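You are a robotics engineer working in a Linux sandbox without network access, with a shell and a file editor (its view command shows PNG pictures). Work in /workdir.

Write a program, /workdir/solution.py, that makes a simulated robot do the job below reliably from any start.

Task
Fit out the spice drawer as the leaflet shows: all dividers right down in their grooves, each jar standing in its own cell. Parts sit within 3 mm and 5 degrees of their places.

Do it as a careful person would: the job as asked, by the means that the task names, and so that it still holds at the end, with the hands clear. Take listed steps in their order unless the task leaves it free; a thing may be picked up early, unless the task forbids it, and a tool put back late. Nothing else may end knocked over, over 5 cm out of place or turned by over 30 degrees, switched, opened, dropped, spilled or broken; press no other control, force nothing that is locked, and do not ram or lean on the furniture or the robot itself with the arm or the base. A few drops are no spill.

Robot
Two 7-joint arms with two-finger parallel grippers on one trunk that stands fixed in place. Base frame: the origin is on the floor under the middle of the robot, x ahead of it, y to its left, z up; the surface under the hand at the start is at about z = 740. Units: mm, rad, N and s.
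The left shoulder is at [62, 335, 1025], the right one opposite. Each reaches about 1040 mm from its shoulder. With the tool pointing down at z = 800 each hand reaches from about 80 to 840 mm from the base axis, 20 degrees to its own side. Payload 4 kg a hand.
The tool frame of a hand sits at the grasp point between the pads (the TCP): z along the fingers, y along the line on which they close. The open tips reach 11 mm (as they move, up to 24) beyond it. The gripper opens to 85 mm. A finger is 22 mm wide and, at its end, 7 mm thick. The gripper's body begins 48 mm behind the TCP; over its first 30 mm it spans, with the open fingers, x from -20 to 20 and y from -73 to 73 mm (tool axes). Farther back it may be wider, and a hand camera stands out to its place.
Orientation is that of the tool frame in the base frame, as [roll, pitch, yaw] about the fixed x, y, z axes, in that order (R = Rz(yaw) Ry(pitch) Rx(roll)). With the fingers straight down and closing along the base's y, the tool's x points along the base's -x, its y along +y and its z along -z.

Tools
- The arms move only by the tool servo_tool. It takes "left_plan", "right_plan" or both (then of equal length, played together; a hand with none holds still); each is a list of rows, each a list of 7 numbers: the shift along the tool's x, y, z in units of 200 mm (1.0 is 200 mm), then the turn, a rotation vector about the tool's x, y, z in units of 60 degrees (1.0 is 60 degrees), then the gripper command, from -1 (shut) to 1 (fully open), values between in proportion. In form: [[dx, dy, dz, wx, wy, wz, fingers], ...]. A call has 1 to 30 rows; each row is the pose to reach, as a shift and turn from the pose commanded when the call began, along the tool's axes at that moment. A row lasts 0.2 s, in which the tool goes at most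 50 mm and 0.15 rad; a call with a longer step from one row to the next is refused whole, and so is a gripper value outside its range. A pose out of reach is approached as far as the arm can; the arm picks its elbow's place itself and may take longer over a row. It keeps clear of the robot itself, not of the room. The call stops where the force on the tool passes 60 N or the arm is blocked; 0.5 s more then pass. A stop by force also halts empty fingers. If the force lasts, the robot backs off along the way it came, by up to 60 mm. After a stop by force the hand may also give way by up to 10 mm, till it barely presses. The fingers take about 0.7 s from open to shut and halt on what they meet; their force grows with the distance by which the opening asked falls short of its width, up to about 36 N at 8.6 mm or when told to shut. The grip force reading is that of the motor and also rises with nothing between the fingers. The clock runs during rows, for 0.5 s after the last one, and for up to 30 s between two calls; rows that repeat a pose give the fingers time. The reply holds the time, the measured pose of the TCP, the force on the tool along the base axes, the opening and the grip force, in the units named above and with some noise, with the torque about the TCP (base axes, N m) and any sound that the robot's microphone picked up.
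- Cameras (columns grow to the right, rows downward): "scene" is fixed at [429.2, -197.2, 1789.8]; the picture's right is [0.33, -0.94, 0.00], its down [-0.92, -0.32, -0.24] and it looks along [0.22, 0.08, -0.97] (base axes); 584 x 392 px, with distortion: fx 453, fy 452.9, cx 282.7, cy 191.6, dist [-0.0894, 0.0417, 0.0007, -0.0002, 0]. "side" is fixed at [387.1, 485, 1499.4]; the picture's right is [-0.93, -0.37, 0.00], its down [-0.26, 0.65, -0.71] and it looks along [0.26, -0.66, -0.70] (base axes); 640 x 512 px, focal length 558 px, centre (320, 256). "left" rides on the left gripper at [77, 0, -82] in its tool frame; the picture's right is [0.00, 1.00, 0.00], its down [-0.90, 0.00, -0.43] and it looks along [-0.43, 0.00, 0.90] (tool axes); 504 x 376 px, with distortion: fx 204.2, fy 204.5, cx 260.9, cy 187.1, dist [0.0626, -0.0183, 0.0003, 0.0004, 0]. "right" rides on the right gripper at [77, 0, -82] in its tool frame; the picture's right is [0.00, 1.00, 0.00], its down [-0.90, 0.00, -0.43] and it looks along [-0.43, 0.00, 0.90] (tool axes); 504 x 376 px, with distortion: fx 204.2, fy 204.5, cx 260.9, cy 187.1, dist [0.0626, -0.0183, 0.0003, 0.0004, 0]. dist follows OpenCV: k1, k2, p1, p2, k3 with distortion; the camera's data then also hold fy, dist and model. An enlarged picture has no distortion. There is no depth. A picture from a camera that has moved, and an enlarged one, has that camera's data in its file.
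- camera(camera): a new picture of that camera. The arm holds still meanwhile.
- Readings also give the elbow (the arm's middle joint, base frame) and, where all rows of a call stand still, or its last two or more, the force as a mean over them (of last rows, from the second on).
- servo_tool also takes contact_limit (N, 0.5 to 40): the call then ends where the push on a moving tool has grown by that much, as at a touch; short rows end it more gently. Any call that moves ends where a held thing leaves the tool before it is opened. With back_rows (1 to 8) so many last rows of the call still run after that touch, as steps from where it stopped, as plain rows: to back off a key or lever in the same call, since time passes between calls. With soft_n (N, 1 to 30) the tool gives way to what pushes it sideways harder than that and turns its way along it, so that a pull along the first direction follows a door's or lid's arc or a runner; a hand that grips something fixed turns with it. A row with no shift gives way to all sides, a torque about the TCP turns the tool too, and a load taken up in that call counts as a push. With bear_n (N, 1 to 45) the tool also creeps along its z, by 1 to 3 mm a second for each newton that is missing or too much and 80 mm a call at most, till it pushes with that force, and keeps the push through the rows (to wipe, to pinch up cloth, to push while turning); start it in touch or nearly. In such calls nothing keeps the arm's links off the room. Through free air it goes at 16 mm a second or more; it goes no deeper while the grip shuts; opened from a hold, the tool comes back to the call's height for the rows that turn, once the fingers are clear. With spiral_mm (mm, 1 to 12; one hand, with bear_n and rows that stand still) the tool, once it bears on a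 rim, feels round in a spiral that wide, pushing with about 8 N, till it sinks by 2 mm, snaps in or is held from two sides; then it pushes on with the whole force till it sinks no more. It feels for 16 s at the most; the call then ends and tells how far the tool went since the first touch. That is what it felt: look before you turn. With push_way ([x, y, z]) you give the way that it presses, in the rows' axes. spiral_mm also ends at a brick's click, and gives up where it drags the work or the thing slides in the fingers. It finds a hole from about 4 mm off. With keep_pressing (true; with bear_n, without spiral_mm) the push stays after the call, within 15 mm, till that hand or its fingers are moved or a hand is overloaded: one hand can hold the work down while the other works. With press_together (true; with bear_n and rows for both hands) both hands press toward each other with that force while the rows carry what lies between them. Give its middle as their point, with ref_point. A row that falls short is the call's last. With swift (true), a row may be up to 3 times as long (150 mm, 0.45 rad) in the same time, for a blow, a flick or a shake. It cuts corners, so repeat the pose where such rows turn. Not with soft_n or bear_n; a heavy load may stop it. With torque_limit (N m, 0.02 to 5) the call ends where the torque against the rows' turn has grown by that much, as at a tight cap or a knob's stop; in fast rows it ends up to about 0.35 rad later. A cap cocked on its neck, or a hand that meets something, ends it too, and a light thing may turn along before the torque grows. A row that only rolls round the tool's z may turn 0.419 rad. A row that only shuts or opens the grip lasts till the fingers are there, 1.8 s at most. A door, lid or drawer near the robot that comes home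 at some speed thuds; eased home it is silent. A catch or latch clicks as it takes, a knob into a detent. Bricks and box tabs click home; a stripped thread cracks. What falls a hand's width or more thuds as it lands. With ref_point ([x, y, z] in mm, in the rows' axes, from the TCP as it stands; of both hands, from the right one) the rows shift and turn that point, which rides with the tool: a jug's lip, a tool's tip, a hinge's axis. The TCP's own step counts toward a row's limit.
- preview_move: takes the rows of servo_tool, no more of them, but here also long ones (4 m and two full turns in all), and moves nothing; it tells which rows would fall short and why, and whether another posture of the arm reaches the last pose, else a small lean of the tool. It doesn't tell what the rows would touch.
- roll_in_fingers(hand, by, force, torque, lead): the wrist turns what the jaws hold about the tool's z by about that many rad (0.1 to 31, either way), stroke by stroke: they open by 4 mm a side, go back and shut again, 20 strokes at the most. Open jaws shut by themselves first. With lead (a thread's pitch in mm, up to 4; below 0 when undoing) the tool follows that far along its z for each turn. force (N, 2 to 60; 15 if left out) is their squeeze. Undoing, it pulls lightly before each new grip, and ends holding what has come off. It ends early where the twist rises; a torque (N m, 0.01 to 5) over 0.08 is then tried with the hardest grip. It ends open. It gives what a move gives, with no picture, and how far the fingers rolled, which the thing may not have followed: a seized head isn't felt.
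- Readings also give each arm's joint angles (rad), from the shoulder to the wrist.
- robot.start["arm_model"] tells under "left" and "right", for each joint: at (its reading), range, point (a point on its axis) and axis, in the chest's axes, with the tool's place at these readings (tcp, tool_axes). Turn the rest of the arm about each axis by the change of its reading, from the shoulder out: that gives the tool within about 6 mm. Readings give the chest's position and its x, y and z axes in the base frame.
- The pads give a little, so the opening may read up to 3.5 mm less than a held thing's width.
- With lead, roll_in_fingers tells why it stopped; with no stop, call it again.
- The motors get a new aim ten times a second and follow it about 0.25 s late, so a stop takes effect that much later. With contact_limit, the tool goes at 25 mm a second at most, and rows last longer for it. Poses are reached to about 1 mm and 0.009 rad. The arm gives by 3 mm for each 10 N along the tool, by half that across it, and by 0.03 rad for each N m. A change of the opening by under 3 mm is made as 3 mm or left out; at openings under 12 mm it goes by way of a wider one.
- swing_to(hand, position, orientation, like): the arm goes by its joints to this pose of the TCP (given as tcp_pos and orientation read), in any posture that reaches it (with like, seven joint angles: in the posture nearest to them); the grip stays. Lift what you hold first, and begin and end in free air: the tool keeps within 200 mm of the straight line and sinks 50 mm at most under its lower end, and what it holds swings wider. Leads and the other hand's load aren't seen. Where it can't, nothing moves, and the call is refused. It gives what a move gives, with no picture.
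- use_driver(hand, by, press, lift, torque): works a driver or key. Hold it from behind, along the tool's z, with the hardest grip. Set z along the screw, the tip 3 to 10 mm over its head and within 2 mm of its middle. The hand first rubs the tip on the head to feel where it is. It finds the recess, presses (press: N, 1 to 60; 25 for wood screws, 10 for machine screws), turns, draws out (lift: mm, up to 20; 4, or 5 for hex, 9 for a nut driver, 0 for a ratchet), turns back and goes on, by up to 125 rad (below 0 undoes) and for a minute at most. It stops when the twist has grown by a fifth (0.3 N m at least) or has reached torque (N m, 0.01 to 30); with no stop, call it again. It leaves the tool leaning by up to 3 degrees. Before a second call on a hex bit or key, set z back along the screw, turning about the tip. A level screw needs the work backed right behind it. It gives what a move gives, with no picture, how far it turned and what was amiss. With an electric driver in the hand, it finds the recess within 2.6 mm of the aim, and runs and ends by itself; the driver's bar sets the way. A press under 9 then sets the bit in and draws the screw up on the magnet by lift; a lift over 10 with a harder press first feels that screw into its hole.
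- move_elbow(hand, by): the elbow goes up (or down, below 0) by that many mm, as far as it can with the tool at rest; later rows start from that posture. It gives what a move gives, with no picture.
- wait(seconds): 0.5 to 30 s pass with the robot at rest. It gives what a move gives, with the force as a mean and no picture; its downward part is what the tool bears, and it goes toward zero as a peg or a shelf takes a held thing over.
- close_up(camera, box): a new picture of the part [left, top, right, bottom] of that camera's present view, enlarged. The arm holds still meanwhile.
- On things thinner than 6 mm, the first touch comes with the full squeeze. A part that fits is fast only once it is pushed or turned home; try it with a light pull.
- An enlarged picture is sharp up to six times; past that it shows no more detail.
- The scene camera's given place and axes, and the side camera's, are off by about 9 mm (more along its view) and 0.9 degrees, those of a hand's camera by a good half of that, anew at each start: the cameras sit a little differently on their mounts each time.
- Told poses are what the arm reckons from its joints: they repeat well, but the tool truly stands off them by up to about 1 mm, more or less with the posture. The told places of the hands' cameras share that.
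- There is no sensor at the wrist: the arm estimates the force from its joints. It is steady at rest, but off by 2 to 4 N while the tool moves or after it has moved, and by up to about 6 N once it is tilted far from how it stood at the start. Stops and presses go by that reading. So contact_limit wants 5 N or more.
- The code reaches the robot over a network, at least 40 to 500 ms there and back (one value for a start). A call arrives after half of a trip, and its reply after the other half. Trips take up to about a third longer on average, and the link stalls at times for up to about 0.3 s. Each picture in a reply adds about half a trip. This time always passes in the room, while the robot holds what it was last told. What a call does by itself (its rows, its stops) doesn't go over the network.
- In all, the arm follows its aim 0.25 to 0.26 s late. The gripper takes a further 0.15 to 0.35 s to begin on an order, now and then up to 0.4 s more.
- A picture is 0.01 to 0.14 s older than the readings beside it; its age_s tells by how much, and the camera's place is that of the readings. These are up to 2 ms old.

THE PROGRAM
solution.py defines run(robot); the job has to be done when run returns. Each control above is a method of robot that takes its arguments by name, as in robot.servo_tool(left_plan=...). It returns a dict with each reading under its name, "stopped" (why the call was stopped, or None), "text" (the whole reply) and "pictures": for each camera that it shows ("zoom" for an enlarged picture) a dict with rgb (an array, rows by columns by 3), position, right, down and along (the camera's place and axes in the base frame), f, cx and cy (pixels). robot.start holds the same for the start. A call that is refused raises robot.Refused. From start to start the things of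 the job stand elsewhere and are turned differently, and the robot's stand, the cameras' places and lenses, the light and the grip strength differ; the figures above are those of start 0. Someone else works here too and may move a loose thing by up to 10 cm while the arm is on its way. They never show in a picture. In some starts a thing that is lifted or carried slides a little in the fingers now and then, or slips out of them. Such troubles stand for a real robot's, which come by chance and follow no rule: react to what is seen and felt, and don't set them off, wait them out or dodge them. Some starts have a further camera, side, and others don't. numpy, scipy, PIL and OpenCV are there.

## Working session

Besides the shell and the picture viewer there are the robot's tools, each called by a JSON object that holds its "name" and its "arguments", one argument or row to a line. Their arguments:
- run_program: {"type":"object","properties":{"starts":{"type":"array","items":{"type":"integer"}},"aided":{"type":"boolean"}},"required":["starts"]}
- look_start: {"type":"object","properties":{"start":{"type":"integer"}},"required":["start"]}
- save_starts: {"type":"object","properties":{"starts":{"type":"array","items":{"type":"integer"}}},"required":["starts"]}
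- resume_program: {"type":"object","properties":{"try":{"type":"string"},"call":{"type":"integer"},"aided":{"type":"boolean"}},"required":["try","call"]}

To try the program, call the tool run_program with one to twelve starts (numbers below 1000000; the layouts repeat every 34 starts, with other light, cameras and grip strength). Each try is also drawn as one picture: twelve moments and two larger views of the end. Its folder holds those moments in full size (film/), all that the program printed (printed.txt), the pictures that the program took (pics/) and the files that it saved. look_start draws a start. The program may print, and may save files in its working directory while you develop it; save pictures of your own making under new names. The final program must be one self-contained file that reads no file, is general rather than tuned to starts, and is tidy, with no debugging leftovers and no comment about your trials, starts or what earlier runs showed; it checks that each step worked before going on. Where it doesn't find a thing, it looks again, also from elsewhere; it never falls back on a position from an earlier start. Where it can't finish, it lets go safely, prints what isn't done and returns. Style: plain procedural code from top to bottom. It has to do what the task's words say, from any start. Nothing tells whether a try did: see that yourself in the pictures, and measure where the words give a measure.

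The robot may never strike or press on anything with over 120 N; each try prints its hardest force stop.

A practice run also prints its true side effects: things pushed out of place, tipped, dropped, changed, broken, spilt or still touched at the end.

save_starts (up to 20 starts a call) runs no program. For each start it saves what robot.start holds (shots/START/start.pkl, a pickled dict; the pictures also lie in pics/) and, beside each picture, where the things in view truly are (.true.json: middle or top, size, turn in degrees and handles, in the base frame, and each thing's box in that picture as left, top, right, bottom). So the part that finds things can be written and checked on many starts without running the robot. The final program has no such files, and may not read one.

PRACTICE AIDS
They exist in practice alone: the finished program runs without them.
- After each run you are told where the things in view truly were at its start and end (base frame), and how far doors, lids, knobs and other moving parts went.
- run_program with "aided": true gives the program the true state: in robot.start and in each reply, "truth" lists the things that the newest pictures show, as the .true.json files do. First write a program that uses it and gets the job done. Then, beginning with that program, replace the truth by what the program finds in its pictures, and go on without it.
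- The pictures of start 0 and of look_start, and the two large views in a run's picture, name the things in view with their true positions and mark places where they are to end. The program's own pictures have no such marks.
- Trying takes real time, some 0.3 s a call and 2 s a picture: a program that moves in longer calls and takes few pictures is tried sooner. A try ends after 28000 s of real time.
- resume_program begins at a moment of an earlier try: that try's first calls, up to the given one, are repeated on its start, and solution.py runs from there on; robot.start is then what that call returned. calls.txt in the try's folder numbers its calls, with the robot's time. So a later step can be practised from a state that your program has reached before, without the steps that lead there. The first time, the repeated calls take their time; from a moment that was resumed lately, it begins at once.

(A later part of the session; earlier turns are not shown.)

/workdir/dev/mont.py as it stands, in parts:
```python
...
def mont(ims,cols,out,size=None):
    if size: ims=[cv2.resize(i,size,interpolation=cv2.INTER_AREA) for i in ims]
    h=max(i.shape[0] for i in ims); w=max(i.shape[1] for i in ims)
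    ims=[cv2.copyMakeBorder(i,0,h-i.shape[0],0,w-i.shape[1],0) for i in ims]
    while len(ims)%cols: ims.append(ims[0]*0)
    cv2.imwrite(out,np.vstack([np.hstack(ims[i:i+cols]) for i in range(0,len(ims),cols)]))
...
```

{"name": "run_program", "arguments": {
  "starts": [0,2,5,9,10,19],
  "aided": true
}}

```text
start 0: the program ran to its end; ended at 96 s after 47 calls; force stops 0; side effects: spice long1 is still touched; picture: runs/010_start0/film.png
truly, at the start (base frame, mm): spice drawer middle [608.0, -152.0, 800.0], turned -2.0 degrees; long divider middle [638.0, 37.0, 782.0], turned 3.0 degrees; long divider middle [636.0, 80.0, 782.0], turned 3.0 degrees; long divider middle [634.0, 123.0, 782.0], turned 3.0 degrees; short divider middle [658.0, -363.0, 782.0], turned 3.0 degrees; short divider middle [660.0, -406.0, 782.0], turned 3.0 degrees; short divider middle [662.0, -449.0, 782.0], turned 3.0 degrees; short divider middle [664.0, -492.0, 782.0], turned 3.0 degrees; chili jar middle [745.0, 194.0, 799.0], turned -107.0 degrees; mustard jar middle [669.0, 190.0, 799.0], turned -95.0 degrees; parsley jar middle [593.0, 187.0, 799.0], turned -83.0 degrees; pepper jar middle [505.0, 165.0, 799.0], turned 113.0 degrees; spice drawer kit board middle [648.0, -163.0, 754.0], turned -87.0 degrees
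truly, at the end (base frame, mm): spice drawer middle [608.0, -152.0, 800.0], turned -2.0 degrees; long divider middle [613.0, -77.0, 850.0], turned -2.0 degrees; long divider middle [636.0, 80.0, 782.0], turned 3.0 degrees; long divider middle [634.0, 123.0, 782.0], turned 3.0 degrees; short divider middle [658.0, -363.0, 782.0], turned 3.0 degrees; short divider middle [660.0, -406.0, 782.0], turned 3.0 degrees; short divider middle [662.0, -449.0, 782.0], turned 3.0 degrees; short divider middle [664.0, -492.0, 782.0], turned 3.0 degrees; chili jar middle [745.0, 194.0, 799.0], turned -107.0 degrees; mustard jar middle [669.0, 190.0, 799.0], turned -95.0 degrees; parsley jar middle [593.0, 187.0, 799.0], turned -83.0 degrees; pepper jar middle [505.0, 165.0, 799.0], turned 113.0 degrees; spice drawer kit board middle [648.0, -163.0, 754.0], turned -87.0 degrees; spice drawer leaflet middle [973.0, -105.0, 873.0], turned -93.0 degrees

start 2: the program ran to its end; ended at 226 s after 152 calls; force stops 0; side effects: spice short3 is still touched; picture: runs/010_start2/film.png
truly, at the start (base frame, mm): spice drawer middle [670.0, -91.0, 800.0], turned -79.0 degrees; long divider middle [638.0, 112.0, 782.0], turned -1.0 degrees; long divider middle [639.0, 155.0, 782.0], turned -1.0 degrees; long divider middle [640.0, 198.0, 782.0], turned -1.0 degrees; short divider middle [632.0, -288.0, 782.0], turned -1.0 degrees; short divider middle [631.0, -331.0, 782.0], turned -1.0 degrees; short divider middle [631.0, -374.0, 782.0], turned -1.0 degrees; short divider middle [630.0, -417.0, 782.0], turned -1.0 degrees; chili jar middle [755.0, 262.0, 799.0], turned -111.0 degrees; mustard jar middle [679.0, 263.0, 799.0], turned -99.0 degrees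; parsley jar middle [603.0, 264.0, 799.0], turned -87.0 degrees; pepper jar middle [519.0, 245.0, 799.0], turned -8.0 degrees
truly, at the end (base frame, mm): spice drawer middle [670.0, -91.0, 800.0], turned -79.0 degrees; long divider middle [637.0, -97.0, 794.0], turned -79.0 degrees; long divider middle [690.0, -87.0, 794.0], turned -79.0 degrees; long divider middle [744.0, -77.0, 794.0], turned -79.0 degrees; short divider middle [632.0, -288.0, 782.0], turned -1.0 degrees; short divider middle [676.0, -8.0, 794.0], turned 11.0 degrees; short divider middle [686.0, -61.0, 832.0], turned 11.0 degrees; short divider middle [630.0, -417.0, 782.0], turned -1.0 degrees; chili jar middle [755.0, 262.0, 799.0], turned -111.0 degrees; mustard jar middle [679.0, 263.0, 799.0], turned -99.0 degrees; parsley jar middle [603.0, 264.0, 799.0], turned -87.0 degrees; pepper jar middle [519.0, 245.0, 799.0], turned -8.0 degrees; spice drawer kit board middle [635.0, -88.0, 754.0], turned -91.0 degrees; spice drawer leaflet middle [962.0, -156.0, 873.0], turned -93.0 degrees

start 5: the program ran to its end; ended at 208 s after 118 calls; force stops 0; side effects: spice short3 is still touched; picture: runs/010_start5/film.png
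truly, at the start (base frame, mm): spice drawer middle [538.0, -30.0, 800.0], turned -93.0 degrees; long divider middle [582.0, 171.0, 782.0], turned 3.0 degrees; long divider middle [580.0, 214.0, 782.0], turned 3.0 degrees; long divider middle [577.0, 257.0, 782.0], turned 3.0 degrees; short divider middle [605.0, -229.0, 782.0], turned 3.0 degrees; short divider middle [608.0, -272.0, 782.0], turned 3.0 degrees; short divider middle [610.0, -314.0, 782.0], turned 3.0 degrees; short divider middle [613.0, -357.0, 782.0], turned 3.0 degrees; chili jar middle [687.0, 329.0, 799.0], turned -107.0 degrees; mustard jar middle [611.0, 325.0, 799.0], turned -95.0 degrees; parsley jar middle [535.0, 320.0, 799.0], turned -83.0 degrees; pepper jar middle [464.0, 296.0, 799.0], turned 138.0 degrees; spice drawer kit board middle [594.0, -29.0, 754.0], turned -87.0 degrees
truly, at the end (base frame, mm): spice drawer middle [538.0, -30.0, 800.0], turned -93.0 degrees; long divider middle [504.0, -28.0, 794.0], turned -93.0 degrees; long divider middle [558.0, -32.0, 794.0], turned -93.0 degrees; long divider middle [612.0, -34.0, 794.0], turned -93.0 degrees; short divider middle [605.0, -229.0, 782.0], turned 3.0 degrees; short divider middle [608.0, -271.0, 782.0], turned 3.0 degrees; short divider middle [564.0, 51.0, 845.0], turned -3.0 degrees; short divider middle [613.0, -357.0, 782.0], turned 3.0 degrees; chili jar middle [687.0, 329.0, 799.0], turned -107.0 degrees; mustard jar middle [611.0, 325.0, 799.0], turned -95.0 degrees; parsley jar middle [535.0, 320.0, 799.0], turned -83.0 degrees; pepper jar middle [464.0, 296.0, 799.0], turned 138.0 degrees; spice drawer kit board middle [594.0, -29.0, 754.0], turned -87.0 degrees; spice drawer leaflet middle [921.0, -83.0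, 873.0], turned -89.0 degrees

start 9: the program ran to its end; ended at 105 s after 53 calls; force stops 0; side effects: spice long1 is still touched; picture: runs/010_start9/film.png
truly, at the start (base frame, mm): spice drawer middle [655.0, -112.0, 800.0], turned -90.0 degrees; long divider middle [650.0, 88.0, 782.0], turned 0.0 degrees; long divider middle [650.0, 131.0, 782.0], turned 0.0 degrees; long divider middle [650.0, 174.0, 782.0], turned 0.0 degrees; short divider middle [649.0, -312.0, 782.0], turned 0.0 degrees; short divider middle [649.0, -355.0, 782.0], turned 0.0 degrees; short divider middle [649.0, -398.0, 782.0], turned 0.0 degrees; short divider middle [649.0, -441.0, 782.0], turned 0.0 degrees; chili jar middle [764.0, 240.0, 799.0], turned -110.0 degrees; mustard jar middle [688.0, 240.0, 799.0], turned -98.0 degrees; parsley jar middle [612.0, 240.0, 799.0], turned -86.0 degrees; pepper jar middle [536.0, 240.0, 799.0], turned -74.0 degrees; spice drawer kit board middle [650.0, -112.0, 754.0], turned -90.0 degrees
truly, at the end (base frame, mm): spice drawer middle [655.0, -112.0, 800.0], turned -90.0 degrees; long divider middle [729.0, -109.0, 850.0], turned 90.0 degrees; long divider middle [650.0, 131.0, 782.0], turned 0.0 degrees; long divider middle [650.0, 174.0, 782.0], turned 0.0 degrees; short divider middle [649.0, -312.0, 782.0], turned 0.0 degrees; short divider middle [649.0, -355.0, 782.0], turned 0.0 degrees; short divider middle [649.0, -398.0, 782.0], turned 0.0 degrees; short divider middle [649.0, -441.0, 782.0], turned 0.0 degrees; chili jar middle [764.0, 240.0, 799.0], turned -110.0 degrees; mustard jar middle [688.0, 240.0, 799.0], turned -98.0 degrees; parsley jar middle [612.0, 240.0, 799.0], turned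 -86.0 degrees; pepper jar middle [536.0, 240.0, 799.0], turned -74.0 degrees; spice drawer kit board middle [650.0, -112.0, 754.0], turned -90.0 degrees; spice drawer leaflet middle [948.0, -147.0, 873.0], turned -93.0 degrees

start 10: the program ran to its end; ended at 160 s after 86 calls; force stops 0; side effects: none; picture: runs/010_start10/film.png
truly, at the start (base frame, mm): spice drawer middle [629.0, -61.0, 800.0], turned 175.0 degrees; long divider middle [638.0, 162.0, 782.0], turned 3.0 degrees; long divider middle [635.0, 205.0, 782.0], turned 3.0 degrees; long divider middle [632.0, 248.0, 782.0], turned 3.0 degrees; short divider middle [661.0, -237.0, 782.0], turned 3.0 degrees; short divider middle [663.0, -280.0, 782.0], turned 3.0 degrees; short divider middle [666.0, -323.0, 782.0], turned 3.0 degrees; short divider middle [668.0, -366.0, 782.0], turned 3.0 degrees; chili jar middle [731.0, 322.0, 799.0], turned -80.0 degrees; mustard jar middle [667.0, 316.0, 799.0], turned -95.0 degrees; parsley jar middle [591.0, 311.0, 799.0], turned -83.0 degrees; pepper jar middle [507.0, 287.0, 799.0], turned -4.0 degrees; spice drawer kit board middle [649.0, -38.0, 754.0], turned -87.0 degrees
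truly, at the end (base frame, mm): spice drawer middle [630.0, -61.0, 800.0], turned 175.0 degrees; long divider middle [637.0, 159.0, 782.0], turned 3.0 degrees; long divider middle [629.0, -81.0, 794.0], turned -5.0 degrees; long divider middle [624.0, -135.0, 794.0], turned -5.0 degrees; short divider middle [661.0, -237.0, 782.0], turned 3.0 degrees; short divider middle [663.0, -280.0, 782.0], turned 3.0 degrees; short divider middle [666.0, -323.0, 782.0], turned 3.0 degrees; short divider middle [668.0, -366.0, 782.0], turned 3.0 degrees; chili jar middle [731.0, 322.0, 799.0], turned -80.0 degrees; mustard jar middle [667.0, 316.0, 799.0], turned -95.0 degrees; parsley jar middle [591.0, 311.0, 799.0], turned -83.0 degrees; pepper jar middle [507.0, 287.0, 799.0], turned -4.0 degrees; spice drawer kit board middle [649.0, -38.0, 754.0], turned -87.0 degrees; spice drawer leaflet middle [975.0, -8.0, 873.0], turned -88.0 degrees

start 19: the program ran to its end; ended at 92 s after 49 calls; force stops 0; side effects: spice long3 is still touched; picture: runs/010_start19/film.png
truly, at the start (base frame, mm): spice drawer middle [640.0, -26.0, 800.0], turned -91.0 degrees; long divider middle [637.0, 193.0, 782.0], turned 2.0 degrees; long divider middle [635.0, 236.0, 782.0], turned 2.0 degrees; long divider middle [633.0, 279.0, 782.0], turned 2.0 degrees; short divider middle [653.0, -206.0, 782.0], turned 2.0 degrees; short divider middle [655.0, -249.0, 782.0], turned 2.0 degrees; short divider middle [656.0, -292.0, 782.0], turned 2.0 degrees; short divider middle [658.0, -335.0, 782.0], turned 2.0 degrees; chili jar middle [745.0, 350.0, 799.0], turned -108.0 degrees; mustard jar middle [669.0, 347.0, 799.0], turned -96.0 degrees; parsley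 jar middle [593.0, 344.0, 799.0], turned -84.0 degrees; pepper jar middle [515.0, 326.0, 799.0], turned 156.0 degrees; spice drawer kit board middle [645.0, -6.0, 754.0], turned -88.0 degrees
truly, at the end (base frame, mm): spice drawer middle [640.0, -26.0, 800.0], turned -91.0 degrees; long divider middle [637.0, 193.0, 782.0], turned 2.0 degrees; long divider middle [635.0, 236.0, 782.0], turned 2.0 degrees; long divider middle [714.0, -29.0, 851.0], turned -91.0 degrees; short divider middle [653.0, -206.0, 782.0], turned 2.0 degrees; short divider middle [655.0, -249.0, 782.0], turned 2.0 degrees; short divider middle [656.0, -292.0, 782.0], turned 2.0 degrees; short divider middle [658.0, -335.0, 782.0], turned 2.0 degrees; chili jar middle [745.0, 350.0, 799.0], turned -108.0 degrees; mustard jar middle [669.0, 347.0, 799.0], turned -96.0 degrees; parsley jar middle [593.0, 344.0, 799.0], turned -84.0 degrees; pepper jar middle [515.0, 326.0, 799.0], turned 156.0 degrees; spice drawer kit board middle [645.0, -6.0, 754.0], turned -88.0 degrees; spice drawer leaflet middle [949.0, -2.0, 873.0], turned -87.0 degrees
```

```bash
cd /workdir; for s in 0 9 19; do echo "=== $s"; grep -v "^ *$" runs/010_start$s/printed.txt | grep -v "^   pic" | grep -A40 "^==" | cut -c1-210 | tail -22; done
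```

```text
=== 0
== long right 42.28 [638.0, 37.0, 810.0, 0.0, 0.0, 3.0]
   mv l 72.1 [406.4, 592.1, 1044.3] h/l [14.0, 7.2] err [-0.6, 0.4, 0.5] [-1, 1, 0] F [0.8, -1.1, -1.2] w 85.2   
   mv l 73.0 [398.9, 620.3, 1050.1] h/l [17.2, 5.6] err [-1.1, 0.3, 0.1] [4, -2, 0] F [-0.1, 0.2, -1.4] w 85.2   
   mv r 78.5 [622.6, 9.5, 922.5] h/l [2.2, 19.3] err [-0.1, 0.2, -0.8] [1, -2, 0] F [0.9, 0.6, 0.7] w 85.2   
   mv r 79.5 [632.3, 37.1, 917.9] h/l [3.1, 19.8] err [-0.1, 0.4, 0.1] [-3, -4, -2] F [0.6, 0.8, 0.7] w 85.2   
part [0.44, 1.23, 0.08, -0.0, -0.03, -0.83] 0.88
   mv r 81.2 [632.1, 37.8, 857.6] h/l [2.3, 19.8] err [-0.7, -0.2, -0.2] [0, -3, -2] F [0.3, 0.5, -0.1] w 20.0   
   mv r 83.5 [632.3, 37.9, 817.4] h/l [2.3, 19.8] err [-0.5, -0.1, -0.4] [0, -3, -2] F [1.6, 0.0, 1.2] w 20.0 {'contact_limit': 10}  
   mv r 85.3 [631.9, 37.8, 818.8] h/l [2.4, 19.8] err [-0.9, -0.2, 1.0] [1, -3, -4] F [1.6, -0.4, 1.0] w 6.0   
   mv r 86.8 [633.1, 38.4, 848.9] h/l [2.3, 19.8] err [0.3, 0.4, 1.1] [0, -3, -2] F [1.5, -0.8, -0.9] w 6.0   
   mv r 89.0 [603.9, -77.3, 905.3] h/l [-1.2, 20.2] err [0.3, 0.4, -0.1] [1, 4, -1] F [1.0, -0.7, -0.7] w 6.0   
held [0.93, 0.67, -1.14, -0.0, 2.49, -0.53] 0.94 [{'name': 'long divider', 'centre': [610.0, -78.0, 869.0], 'size': [270.0, 6.0, 56.0], 'yaw': -1.0, 'tilt': 0, 'foot_top_z': [840.0, 898.0]}]
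drawer [0.69, 2.06, 0.51, 0.24, 0.05, -0.96] 0.97 [0.87, 2.35, -0.21]
   mv r 90.0 [605.1, -75.3, 898.5] h/l [-2.2, 20.2] err [-0.1, 0.2, -0.3] [2, 3, -1] F [1.2, 0.0, -0.4] w 6.0   
held [0.83, 0.98, -5.16, 0.0, -0.76, -0.69] 0.91 [{'name': 'long divider', 'centre': [611.0, -76.0, 862.0], 'size': [270.0, 6.0, 56.0], 'yaw': -2.0, 'tilt': 0, 'foot_top_z': [833.0, 891.0]}]
drawer [0.21, -0.12, -0.79, 0.21, 0.02, 0.0] 0.96 [1.08, 2.24, -0.21]
   mv r 91.1 [605.1, -75.5, 898.6] h/l [-2.2, 20.2] err [-0.3, 0.1, -0.2] [2, 3, 0] F [1.2, 0.0, -0.3] w 6.0   
   mv r 92.9 [606.1, -75.2, 885.9] h/l [-2.1, 20.7] err [0.7, 0.4, 61.1] [-3, 12, -1] F [-0.2, 0.2, 0.8] w 6.0 {'contact_limit': 14} stopped in row 6 (right hand): the force on the tool changed by as muc {'stop
INSERT long [0.67, 0.41, 55.12] stopped in row 6 (right hand): the force on the tool changed by as much as was asked; the commanded pose now lies on the row's line, as far along as the tool got
TROUBLE insert
[{'name': 'long divider', 'centre': [613.0, -77.0, 850.0], 'size': [270.0, 6.0, 56.0], 'yaw': -2.0, 'tilt': 1, 'foot_top_z': [820.0, 880.0]}]
=== 9
held [0.89, 1.0, -2.0, 0.0, 0.37, 0.39] 0.99 [{'name': 'long divider', 'centre': [728.0, -109.0, 869.0], 'size': [270.0, 6.0, 56.0], 'yaw': 90.0, 'tilt': 0, 'foot_top_z': [840.0, 897.0]}]
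drawer [1.04, -0.23, 0.84, -0.16, -0.04, 0.44] 0.91 [0.57, -0.2, 0.35]
   mv r 94.6 [728.7, -116.7, 899.4] h/l [90.6, 20.0] err [-0.1, 0.6, 1.3] [-2, 0, -4] F [-0.2, -0.5, 0.8] w 6.1   
   !INHAND long divider [2.6, -0.2, 0.7] tilt 0
   mv r 95.5 [728.7, -117.8, 897.1] h/l [90.1, 19.9] err [-0.1, -0.5, -1.0] [2, -2, 5] F [-1.2, 1.1, 1.0] w 6.1   
   !INHAND long divider [2.8, 0.6, 0.0] tilt 0
   mv r 96.4 [728.9, -117.0, 898.3] h/l [90.1, 19.9] err [0.1, 0.3, 0.2] [0, -2, 5] F [-1.2, 0.8, 0.1] w 6.1   
   mv r 97.2 [729.0, -117.4, 898.2] h/l [90.8, 20.5] err [0.2, -0.1, 0.1] [-3, 9, -8] F [0.2, 0.2, 0.1] w 6.1   
held [0.03, 0.34, -2.76, 0.0, -1.01, 0.39] 0.93 [{'name': 'long divider', 'centre': [729.0, -110.0, 862.0], 'size': [270.0, 6.0, 56.0], 'yaw': 91.0, 'tilt': 1, 'foot_top_z': [833.0, 892.0]}]
drawer [0.18, 0.01, -0.78, 0.03, 0.05, 0.02] 0.89 [0.74, -0.19, 0.37]
   mv r 98.3 [728.8, -117.3, 897.5] h/l [90.2, 19.8] err [-0.0, 0.2, -0.6] [2, -4, 3] F [-0.5, 1.8, 0.2] w 6.1   
   !INHAND long divider [2.3, 0.6, 0.6] tilt 0
   mv r 99.2 [729.1, -117.3, 898.1] h/l [90.2, 19.8] err [0.3, 0.2, -0.0] [0, -4, 3] F [-0.6, 1.8, -0.2] w 6.1   
   !INHAND long divider [2.3, 0.0, 0.0] tilt 0
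   mv r 100.0 [728.9, -118.3, 899.6] h/l [90.6, 20.2] err [0.1, -0.8, 1.5] [0, 4, -3] F [-1.5, 1.3, -1.0] w 6.1   
   mv r 100.8 [728.8, -117.1, 896.9] h/l [90.6, 20.2] err [-0.0, 0.4, -1.2] [0, 4, -3] F [0.1, 0.8, 0.3] w 6.1   
   !INHAND long divider [2.9, 0.8, 0.2] tilt 0
   mv r 102.7 [729.4, -117.3, 885.2] h/l [90.6, 20.5] err [0.6, -0.2, 62.3] [-5, 5, 0] F [-0.8, 1.6, 2.8] w 6.1 {'contact_limit': 14} stopped in row 6 (right hand): the force on the tool changed by as muc {'sto
   !INHAND long divider [2.9, 0.6, 0.8] tilt 1
INSERT long [0.56, 0.21, 55.1] stopped in row 6 (right hand): the force on the tool changed by as much as was asked; the commanded pose now lies on the row's line, as far along as the tool got
TROUBLE insert
[{'name': 'long divider', 'centre': [729.0, -109.0, 850.0], 'size': [270.0, 6.0, 56.0], 'yaw': 90.0, 'tilt': 1, 'foot_top_z': [820.0, 880.0]}]
=== 19
   !INHAND long divider [2.2, -0.6, 1.4] tilt 0
held [-0.64, -0.16, 1.14, -0.0, 0.58, -0.05] 0.97 [{'name': 'long divider', 'centre': [713.0, -29.0, 869.0], 'size': [270.0, 6.0, 56.0], 'yaw': -91.0, 'tilt': 0, 'foot_top_z': [840.0, 898.0]}]
drawer [0.12, 0.3, -0.37, 0.11, -0.08, -0.04] 0.87 [-0.36, 0.34, 0.41]
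   mv l 81.7 [714.3, -19.6, 896.6] h/l [-90.3, 25.1] err [-0.1, 0.7, -0.7] [1, 2, -5] F [1.5, -0.4, 0.0] w 6.1   
   !INHAND long divider [2.1, -0.2, 0.7] tilt 0
   mv l 82.5 [714.3, -21.5, 897.7] h/l [-90.9, 24.6] err [-0.1, -1.2, 0.4] [2, -6, 4] F [1.4, 0.1, 0.0] w 6.1   
   mv l 83.2 [715.2, -20.0, 897.1] h/l [-90.7, 25.1] err [0.8, 0.3, -0.2] [-4, 2, 2] F [1.9, -0.8, -0.7] w 6.1   
   mv l 84.2 [714.4, -19.8, 898.1] h/l [-90.6, 25.2] err [-0.0, 0.5, 0.8] [4, 4, 0] F [1.8, -0.1, -0.2] w 6.1   
   !INHAND long divider [1.9, -0.4, 1.1] tilt 0
   !INHAND long divider [1.9, -0.4, 1.1] tilt 0
held [1.46, -0.18, -0.19, -0.0, -0.78, -0.07] 1.0 [{'name': 'long divider', 'centre': [714.0, -28.0, 864.0], 'size': [270.0, 6.0, 56.0], 'yaw': -91.0, 'tilt': 0, 'foot_top_z': [835.0, 893.0]}]
drawer [-0.03, -0.1, -1.6, 0.17, -0.07, -0.0] 0.85 [-0.38, 0.24, 0.41]
   mv l 85.1 [713.6, -21.0, 896.4] h/l [-90.6, 25.2] err [-0.7, -0.7, -0.9] [2, 4, 0] F [2.0, -1.0, -0.5] w 6.1   
   mv l 85.9 [714.3, -19.9, 897.6] h/l [-90.4, 24.9] err [-0.0, 0.4, 0.3] [-3, -1, -3] F [2.1, -0.4, -1.6] w 6.1   
   mv l 86.6 [714.3, -19.9, 897.8] h/l [-90.4, 24.9] err [-0.0, 0.4, 0.5] [-3, -1, -3] F [2.3, -0.6, -1.4] w 6.1   
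   !INHAND long divider [1.9, -0.1, 1.5] tilt 0
   mv l 87.4 [713.9, -20.5, 896.7] h/l [-90.7, 24.7] err [-0.4, -0.2, -0.6] [8, -5, 2] F [1.8, -0.1, -0.7] w 6.1   
   mv l 89.2 [714.3, -21.4, 884.3] h/l [-90.7, 24.7] err [0.4, -0.9, 61.6] [-4, 0, 0] F [-0.1, 0.3, -1.6] w 6.1 {'contact_limit': 14} stopped in row 6 (left hand): the force on the tool changed by as much {'sto
   !INHAND long divider [1.6, -0.4, 2.0] tilt 1
INSERT long [-0.0, -1.09, 55.02] stopped in row 6 (left hand): the force on the tool changed by as much as was asked; the commanded pose now lies on the row's line, as far along as the tool got
TROUBLE insert
[{'name': 'long divider', 'centre': [714.0, -29.0, 851.0], 'size': [270.0, 6.0, 56.0], 'yaw': -91.0, 'tilt': 1, 'foot_top_z': [822.0, 881.0]}]
```

```bash
cd /workdir && for s in 2 5 10; do echo "=== $s"; grep -E "^==|INSERT|TROUBLE|!|^held|^drawer|^part|mount|MOVED" runs/010_start$s/printed.txt | cut -c1-150 | tail -26; done
```

```text
=== 2
drawer [-0.94, -0.37, 0.22, -0.29, 0.11, 0.15] 0.95 [-1.23, -0.16, -0.07]
held [-1.46, 0.76, 0.48, -0.0, -0.69, -0.02] 0.85 [{'name': 'short divider', 'centre': [675.0, -6.0, 862.0], 'size': [216.0, 6.0, 56.0], 'yaw': 11.0, 
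drawer [1.07, 0.22, 0.39, -0.13, -0.1, -0.01] 0.95 [-0.16, 0.06, -0.08]
INSERT short [0.42, 0.09, -0.34] stopped in row 15 (right hand): the force on the tool changed by as much as was asked; the commanded pose now lies on
== short right 42.0 [631.0, -374.0, 810.0, 0.0, 0.0, -1.0]
part [2.69, -0.08, 0.05, -0.0, -0.0, 0.23] 0.89
   !INHAND short divider [-2.7, -0.4, -0.0] tilt 0
   !INHAND short divider [-2.7, 0.5, -0.3] tilt 0
   !INHAND short divider [-3.2, 0.1, 0.2] tilt 0
   !INHAND short divider [-3.2, 0.1, -0.8] tilt 0
held [0.43, 0.76, 0.8, -0.0, -0.85, 0.14] 0.96 [{'name': 'short divider', 'centre': [682.0, -61.0, 879.0], 'size': [216.0, 6.0, 56.0], 'yaw': 11.0, 't
drawer [-0.1, -0.09, 0.03, -0.03, -0.18, -0.03] 0.96 [-0.25, -0.03, -0.11]
   !INHAND short divider [-3.1, -0.4, -0.2] tilt 0
   !INHAND short divider [-3.0, -0.4, -0.4] tilt 0
   !INHAND short divider [-3.0, -0.4, 0.1] tilt 0
   !INHAND short divider [-3.4, 0.1, -0.1] tilt 0
   !INHAND short divider [-3.4, 0.1, -0.1] tilt 0
held [-1.39, 0.34, 1.19, -0.0, -0.54, 0.17] 0.9 [{'name': 'short divider', 'centre': [682.0, -60.0, 862.0], 'size': [216.0, 6.0, 56.0], 'yaw': 11.0, '
drawer [0.05, 0.17, -0.09, 0.01, -0.24, 0.02] 0.96 [-0.2, 0.15, -0.09]
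   !INHAND short divider [-2.8, -0.3, -0.4] tilt 0
   !INHAND short divider [-2.6, 0.3, 0.1] tilt 0
   !INHAND short divider [-3.7, 0.5, 0.3] tilt 0
   !INHAND short divider [-2.8, -0.0, 0.3] tilt 0
   !INHAND short divider [-4.8, -0.4, 6.7] tilt 10
INSERT short [4.42, 0.61, 31.8] stopped in row 12 (right hand): the force on the tool changed by as much as was asked; the commanded pose now lies on 
TROUBLE insert
=== 5
drawer [-0.25, 0.0, -1.32, 0.17, 0.02, 0.01] 0.89 [-0.95, 0.41, 0.18]
INSERT long [0.03, -0.58, -0.39] None
== long left 40.09 [580.0, 214.0, 810.0, 0.0, 0.0, 3.0]
part [-0.79, 0.41, -0.67, 0.0, -0.0, 0.1] 0.89
held [0.44, 1.0, -1.04, 0.0, -0.22, -0.29] 0.93 [{'name': 'long divider', 'centre': [558.0, -31.0, 870.0], 'size': [270.0, 6.0, 56.0], 'yaw': -93.0, '
drawer [0.71, 0.29, -1.58, 0.02, -0.03, -0.03] 0.95 [-0.25, 0.7, 0.16]
held [0.17, 0.79, -1.21, 0.0, -0.37, -0.26] 0.93 [{'name': 'long divider', 'centre': [558.0, -31.0, 863.0], 'size': [270.0, 6.0, 56.0], 'yaw': -93.0, 
drawer [-0.23, -0.08, -1.8, 0.02, -0.02, -0.02] 0.93 [-0.47, 0.62, 0.13]
INSERT long [-0.12, -0.69, -0.21] None
== long left 39.47 [582.0, 171.0, 810.0, 0.0, 0.0, 3.0]
part [0.56, 0.44, 0.29, 0.0, 0.83, 0.14] 0.89
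   !INHAND long divider [-1.5, -0.6, -1.8] tilt 0
held [0.13, 0.47, -4.1, 0.0, -0.18, -0.28] 0.91 [{'name': 'long divider', 'centre': [504.0, -27.0, 869.0], 'size': [270.0, 6.0, 56.0], 'yaw': -93.0, '
drawer [-0.13, 0.24, -1.74, -0.2, -0.07, -0.02] 0.88 [-0.6, 0.85, 0.11]
held [1.21, 0.69, -5.73, 0.0, -3.33, -0.38] 0.9 [{'name': 'long divider', 'centre': [505.0, -28.0, 862.0], 'size': [270.0, 6.0, 56.0], 'yaw': -93.0, '
drawer [0.29, -0.19, -1.78, -0.18, -0.06, -0.01] 0.91 [-0.31, 0.66, 0.1]
INSERT long [-0.45, -0.38, -0.19] stopped in row 15 (left hand): the force on the tool changed by as much as was asked; the commanded pose now lies on
== short right 40.99 [610.0, -314.0, 810.0, 0.0, 0.0, 3.0]
part [-0.46, 0.52, 0.07, -0.0, -0.0, 0.22] 0.92
held [-0.62, 0.65, 0.3, 0.0, -0.48, -0.02] 0.98 [{'name': 'short divider', 'centre': [563.0, 50.0, 878.0], 'size': [216.0, 6.0, 56.0], 'yaw': -3.0, 't
drawer [-0.73, -0.46, 0.28, 0.1, 0.1, 0.14] 0.91 [-1.04, 0.2, 0.25]
held [-1.62, 1.08, 0.45, -0.0, -1.59, 0.08] 0.92 [{'name': 'short divider', 'centre': [562.0, 50.0, 862.0], 'size': [216.0, 6.0, 56.0], 'yaw': -3.0, '
drawer [-0.08, -0.16, 0.59, -0.08, 0.12, 0.03] 0.91 [-1.12, 0.04, 0.28]
   !INHAND short divider [-1.9, -0.2, 3.8] tilt 6
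INSERT short [3.63, -0.1, 47.4] stopped in row 8 (right hand): the force on the tool changed by as much as was asked; the commanded pose now lies on t
TROUBLE insert
=== 10
drawer [0.15, -0.02, 0.0, 0.06, 0.04, -0.02] 0.97 [-0.5, -0.1, 0.03]
held [0.83, 0.41, 0.16, 0.0, 0.2, -0.05] 1.0 [{'name': 'long divider', 'centre': [623.0, -134.0, 863.0], 'size': [270.0, 6.0, 56.0], 'yaw': -5.0, 'til
drawer [0.01, 0.15, -1.21, 0.09, 0.05, -0.01] 0.98 [-0.49, 0.05, 0.02]
INSERT long [0.43, -0.54, -0.19] None
== long left 42.12 [635.0, 205.0, 810.0, 0.0, 0.0, 3.0]
part [-0.92, -0.04, -0.04, -0.0, -0.01, 0.34] 0.89
   !INHAND long divider [1.3, 0.2, -6.6] tilt 0
   !INHAND long divider [1.3, 0.2, -6.6] tilt 0
held [1.0, 0.82, -4.16, -0.0, 1.11, -0.19] 0.91 [{'name': 'long divider', 'centre': [630.0, -81.0, 864.0], 'size': [270.0, 6.0, 56.0], 'yaw': -5.0, 't
drawer [-0.24, 0.05, -0.98, -0.03, 0.08, 0.08] 0.99 [-0.73, 0.1, 0.09]
   !INHAND long divider [1.2, -0.2, -6.1] tilt 0
   !INHAND long divider [0.8, 0.3, -6.4] tilt 0
   !INHAND long divider [1.4, 0.1, -6.3] tilt 0
   !INHAND long divider [1.0, -0.1, -5.5] tilt 0
   !INHAND long divider [1.0, -0.1, -5.5] tilt 0
held [0.64, 0.3, -3.66, -0.0, 0.77, -0.17] 0.91 [{'name': 'long divider', 'centre': [629.0, -81.0, 856.0], 'size': [270.0, 6.0, 56.0], 'yaw': -5.0, 't
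drawer [0.02, -0.19, -1.09, 0.01, 0.03, -0.01] 0.99 [-0.72, -0.09, 0.09]
   !INHAND long divider [1.2, 0.1, -5.6] tilt 0
   !INHAND long divider [1.2, 0.6, -6.0] tilt 0
INSERT long [-0.41, -0.65, 5.93] stopped in row 15 (left hand): the force on the tool changed by as much as was asked; the commanded pose now lies on 
   !INHAND long divider [1.3, -0.4, -6.0] tilt 0
   !INHAND long divider [1.1, -0.1, -5.4] tilt 0
== long left 41.84 [638.0, 162.0, 810.0, 0.0, 0.0, 3.0]
part [-0.88, 0.11, -0.08, -0.0, 0.0, 0.36] 0.95
   !CHANGED long divider [637.0, 159.0, 782.0] yaw 3.0 tilt 9 from [638.0, 162.0, 782.0]
TROUBLE carry
```

```bash
cd /workdir && grep -v "^ *$" runs/010_start10/printed.txt | tail -12 | cut -c1-420; grep -B12 -m1 "INHAND long divider .1.3, 0.2, -6.6" runs/010_start10/printed.txt | cut -c1-170; grep -h "^mount" runs/010_start*/printed.txt; cat > dev/logv.py <<'E'
import sys,pickle,cv2,numpy as np
sys.path.insert(0,'/workdir/dev'); from mont import mont
run=sys.argv[1]; L=pickle.load(open(f'/workdir/runs/{run}/log.pkl','rb'))
if len(sys.argv)==2:
    print([(i,e['camera'][0],e['tag']) for i,e in enumerate(L)]); sys.exit()
ims=[]
for i in sys.argv[3:]:
    e=L[int(i)]; im=e['pic']['rgb'][:,:,::-1].copy(); cv2.putText(im,f"{i} {e['tag']}",(3,14),0,0.5,(0,255,255),1); ims.append(im)
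mont(ims,int(sys.argv[2]),'/workdir/tmp/a.png')
E
python3 dev/logv.py 010_start2 | tail -c 900
```

```text
part [-0.88, 0.11, -0.08, -0.0, 0.0, 0.36] 0.95
   mv l 147.7 [631.8, 162.8, 856.3] h/l [3.4, 19.4] err [0.3, 1.1, -1.5] [0, -11, 0] F [-0.8, 1.2, 0.7] w 19.9   
   pic 29 left rack long
   mv l 150.5 [631.6, 162.4, 816.1] h/l [3.4, 19.4] err [0.1, 0.7, -1.7] [0, -11, 0] F [-1.1, 3.0, 0.6] w 19.9 {'contact_limit': 10}  
   mv l 152.5 [631.7, 162.3, 816.4] h/l [3.4, 19.4] err [0.2, 0.6, -1.4] [0, -11, 0] F [-0.8, 2.7, 0.9] w 6.0   
   pic 30 left gripped long
   mv l 154.5 [631.9, 162.6, 846.8] h/l [3.4, 19.4] err [0.4, 0.9, -1.0] [0, -11, 0] F [-0.4, 0.8, -2.2] w 6.0   
   mv l 156.2 [631.5, 125.9, 932.6] h/l [2.0, 19.4] err [4.3, 152.5, 28.3] [42, -11, -114] F [-0.2, 2.2, 0.4] w 0.0  stopped in row 5 (left hand): the held thing left the tool; the comman {'stopped in row 5 (left hand)': 'the held thing left the tool; the commanded pose is now the measured one'}
   !CHANGED long divider [637.0, 159.0, 782.0] yaw 3.0 tilt 9 from [638.0, 162.0, 782.0]
TROUBLE carry
   pic 31 scene gripped long
[{'name': 'long divider', 'centre': [637.0, 159.0, 782.0], 'size': [270.0, 6.0, 56.0], 'yaw': 3.0, 'tilt': 9, 'foot_top_z': [754.0, 810.0]}]
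   pic 19 scene scene
== long left 42.12 [635.0, 205.0, 810.0, 0.0, 0.0, 3.0]
   mv l 112.4 [629.1, 205.2, 918.9] h/l [3.1, 19.9] err [-0.3, 0.5, 1.1] [-3, -2, -2] F [-0.6, -0.4, -0.3] w 85.2   
   pic 20 left rack long
part [-0.92, -0.04, -0.04, -0.0, -0.01, 0.34] 0.89
   mv l 114.7 [627.8, 204.9, 858.3] h/l [3.6, 19.7] err [-0.7, 0.3, 0.5] [1, -5, -4] F [-1.7, 1.1, -0.9] w 20.4   
   pic 21 left rack long
   mv l 117.5 [627.6, 205.2, 818.3] h/l [3.6, 19.7] err [-0.9, 0.6, 0.5] [1, -5, -4] F [0.2, -0.4, 0.1] w 20.4 {'contact_limit': 10}  
   mv l 119.6 [627.7, 205.2, 818.7] h/l [3.6, 19.7] err [-0.8, 0.6, 0.9] [1, -5, -4] F [0.3, -0.4, 0.4] w 6.0   
   pic 22 left gripped long
   mv l 121.6 [627.9, 205.0, 848.5] h/l [3.6, 19.7] err [-0.6, 0.4, 0.7] [1, -5, -4] F [-1.9, 1.5, -1.0] w 6.0   
   mv l 125.8 [622.2, -80.6, 907.2] h/l [-4.8, 20.2] err [0.8, -0.1, 0.5] [2, 3, -3] F [0.3, 2.1, -0.1] w 6.0   
   !INHAND long divider [1.3, 0.2, -6.6] tilt 0
mount [-0.27, -0.86, 0.65, -0.3, -0.29, 0.44] [610.1, -130.6, 753.44, 0.12, 0.03, -2.23] 0.48
mount [-3.46, 5.72, 4.7, 0.26, 0.42, 0.23] [608.91, -131.73, 752.59, 0.08, -0.0, -1.25] 0.41
mount [-2.87, 3.04, -4.7, 0.45, -0.2, 0.33] [626.93, -80.99, 753.48, 0.01, 0.06, 175.37] 0.25
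mount [-1.33, 5.98, -0.69, -0.48, 0.54, 0.46] [627.92, -80.91, 752.96, 0.02, 0.05, 175.05] 0.33
mount [-1.6, -5.64, -4.78, 0.01, -0.03, -0.27] [658.55, -25.43, 753.61, 0.03, 0.0, -90.4] 0.3
mount [-2.47, 4.06, -6.01, 0.03, -0.15, 0.04] [660.04, -25.87, 752.49, 0.02, -0.04, -90.56] 0.38
mount [-1.99, -0.33, -3.08, 0.24, 0.19, -0.24] [690.61, -86.77, 753.71, 0.03, -0.05, -79.08] 0.34
mount [-4.83, -3.74, -8.2, -0.23, 0.08, 0.45] [690.9, -87.0, 751.75, 0.05, -0.07, -79.2] 0.26
mount [-1.35, 5.14, 2.6, 0.16, 0.28, 0.03] [558.24, -29.95, 754.04, 0.02, -0.02, -92.73] 0.43
mount [2.74, -1.39, -0.7, 0.33, 0.54, 0.89] [558.38, -30.47, 752.36, 0.03, -0.02, -92.88] 0.33
mount [0.89, 6.88, -5.06, -0.23, 0.5, -0.33] [674.44, -112.77, 753.45, -0.03, -0.06, -89.62] 0.4
mount [-1.83, -0.88, -11.54, 0.09, -0.62, 0.28] [675.03, -111.53, 752.2, 0.25, -0.1, -90.09] 0.45
'), (13, 'l', 'rack long'), (14, 'l', 'gripped long'), (15, 'l', 'held long'), (16, 'l', 'held long'), (17, 'l', 'in long'), (18, 'l', 'after long'), (19, 's', 'scene'), (20, 'l', 'rack long'), (21, 'l', 'rack long'), (22, 'l', 'gripped long'), (23, 'l', 'held long'), (24, 'l', 'held long'), (25, 'l', 'in long'), (26, 'l', 'after long'), (27, 's', 'scene'), (28, 'l', 'rack long'), (29, 'l', 'rack long'), (30, 'l', 'gripped long'), (31, 'l', 'held long'), (32, 'l', 'held long'), (33, 'l', 'in long'), (34, 'l', 'after long'), (35, 's', 'scene'), (36, 'r', 'rack short'), (37, 'r', 'rack short'), (38, 'r', 'gripped short'), (39, 'r', 'held short'), (40, 'r', 'held short'), (41, 'r', 'in short'), (42, 'r', 'after short'), (43, 's', 'scene'), (44, 'r', 'rack short'), (45, 'r', 'rack short'), (46, 'r', 'gripped short'), (47, 'r', 'held short'), (48, 'r', 'held short'), (49, 's', 'held short')]
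```

```bash
cd /workdir && python3 dev/logv.py 010_start2 3 44 45 46 47 48 32
```

```text
(no output)
```

View /workdir/tmp/a.png

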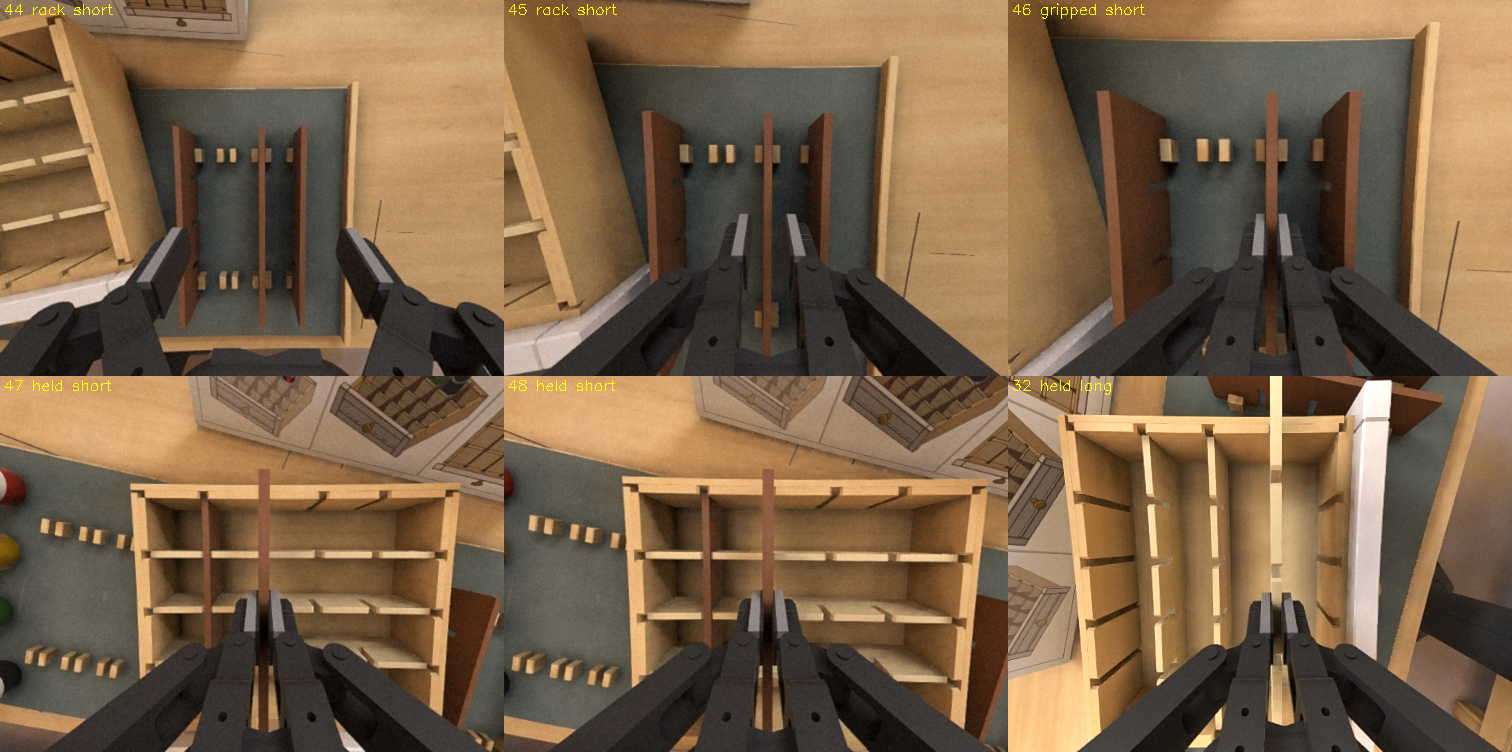

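```bash
cd /workdir && python3 dev/logv.py 009_start20 | tail -c 700; python3 dev/logv.py 009_start20 3 93 95 96 97 99 100
```

```text
held chili'), (80, 'l', 'held chili'), (81, 'l', 'in chili'), (82, 'l', 'after chili'), (83, 's', 'scene'), (84, 'l', 'rack mustard'), (85, 'l', 'rack mustard'), (86, 'l', 'gripped mustard'), (87, 'l', 'held mustard'), (88, 'l', 'held mustard'), (89, 'l', 'held mustard'), (90, 'l', 'in mustard'), (91, 'l', 'after mustard'), (92, 's', 'scene'), (93, 'r', 'rack parsley'), (94, 'r', 'rack parsley'), (95, 'r', 'gripped parsley'), (96, 'r', 'held parsley'), (97, 'r', 'held parsley'), (98, 'r', 'held parsley'), (99, 'r', 'in parsley'), (100, 'r', 'after parsley'), (101, 's', 'scene'), (102, 'r', 'rack pepper'), (103, 'r', 'rack pepper'), (104, 'r', 'gripped pepper'), (105, 's', 'gripped pepper')]
```

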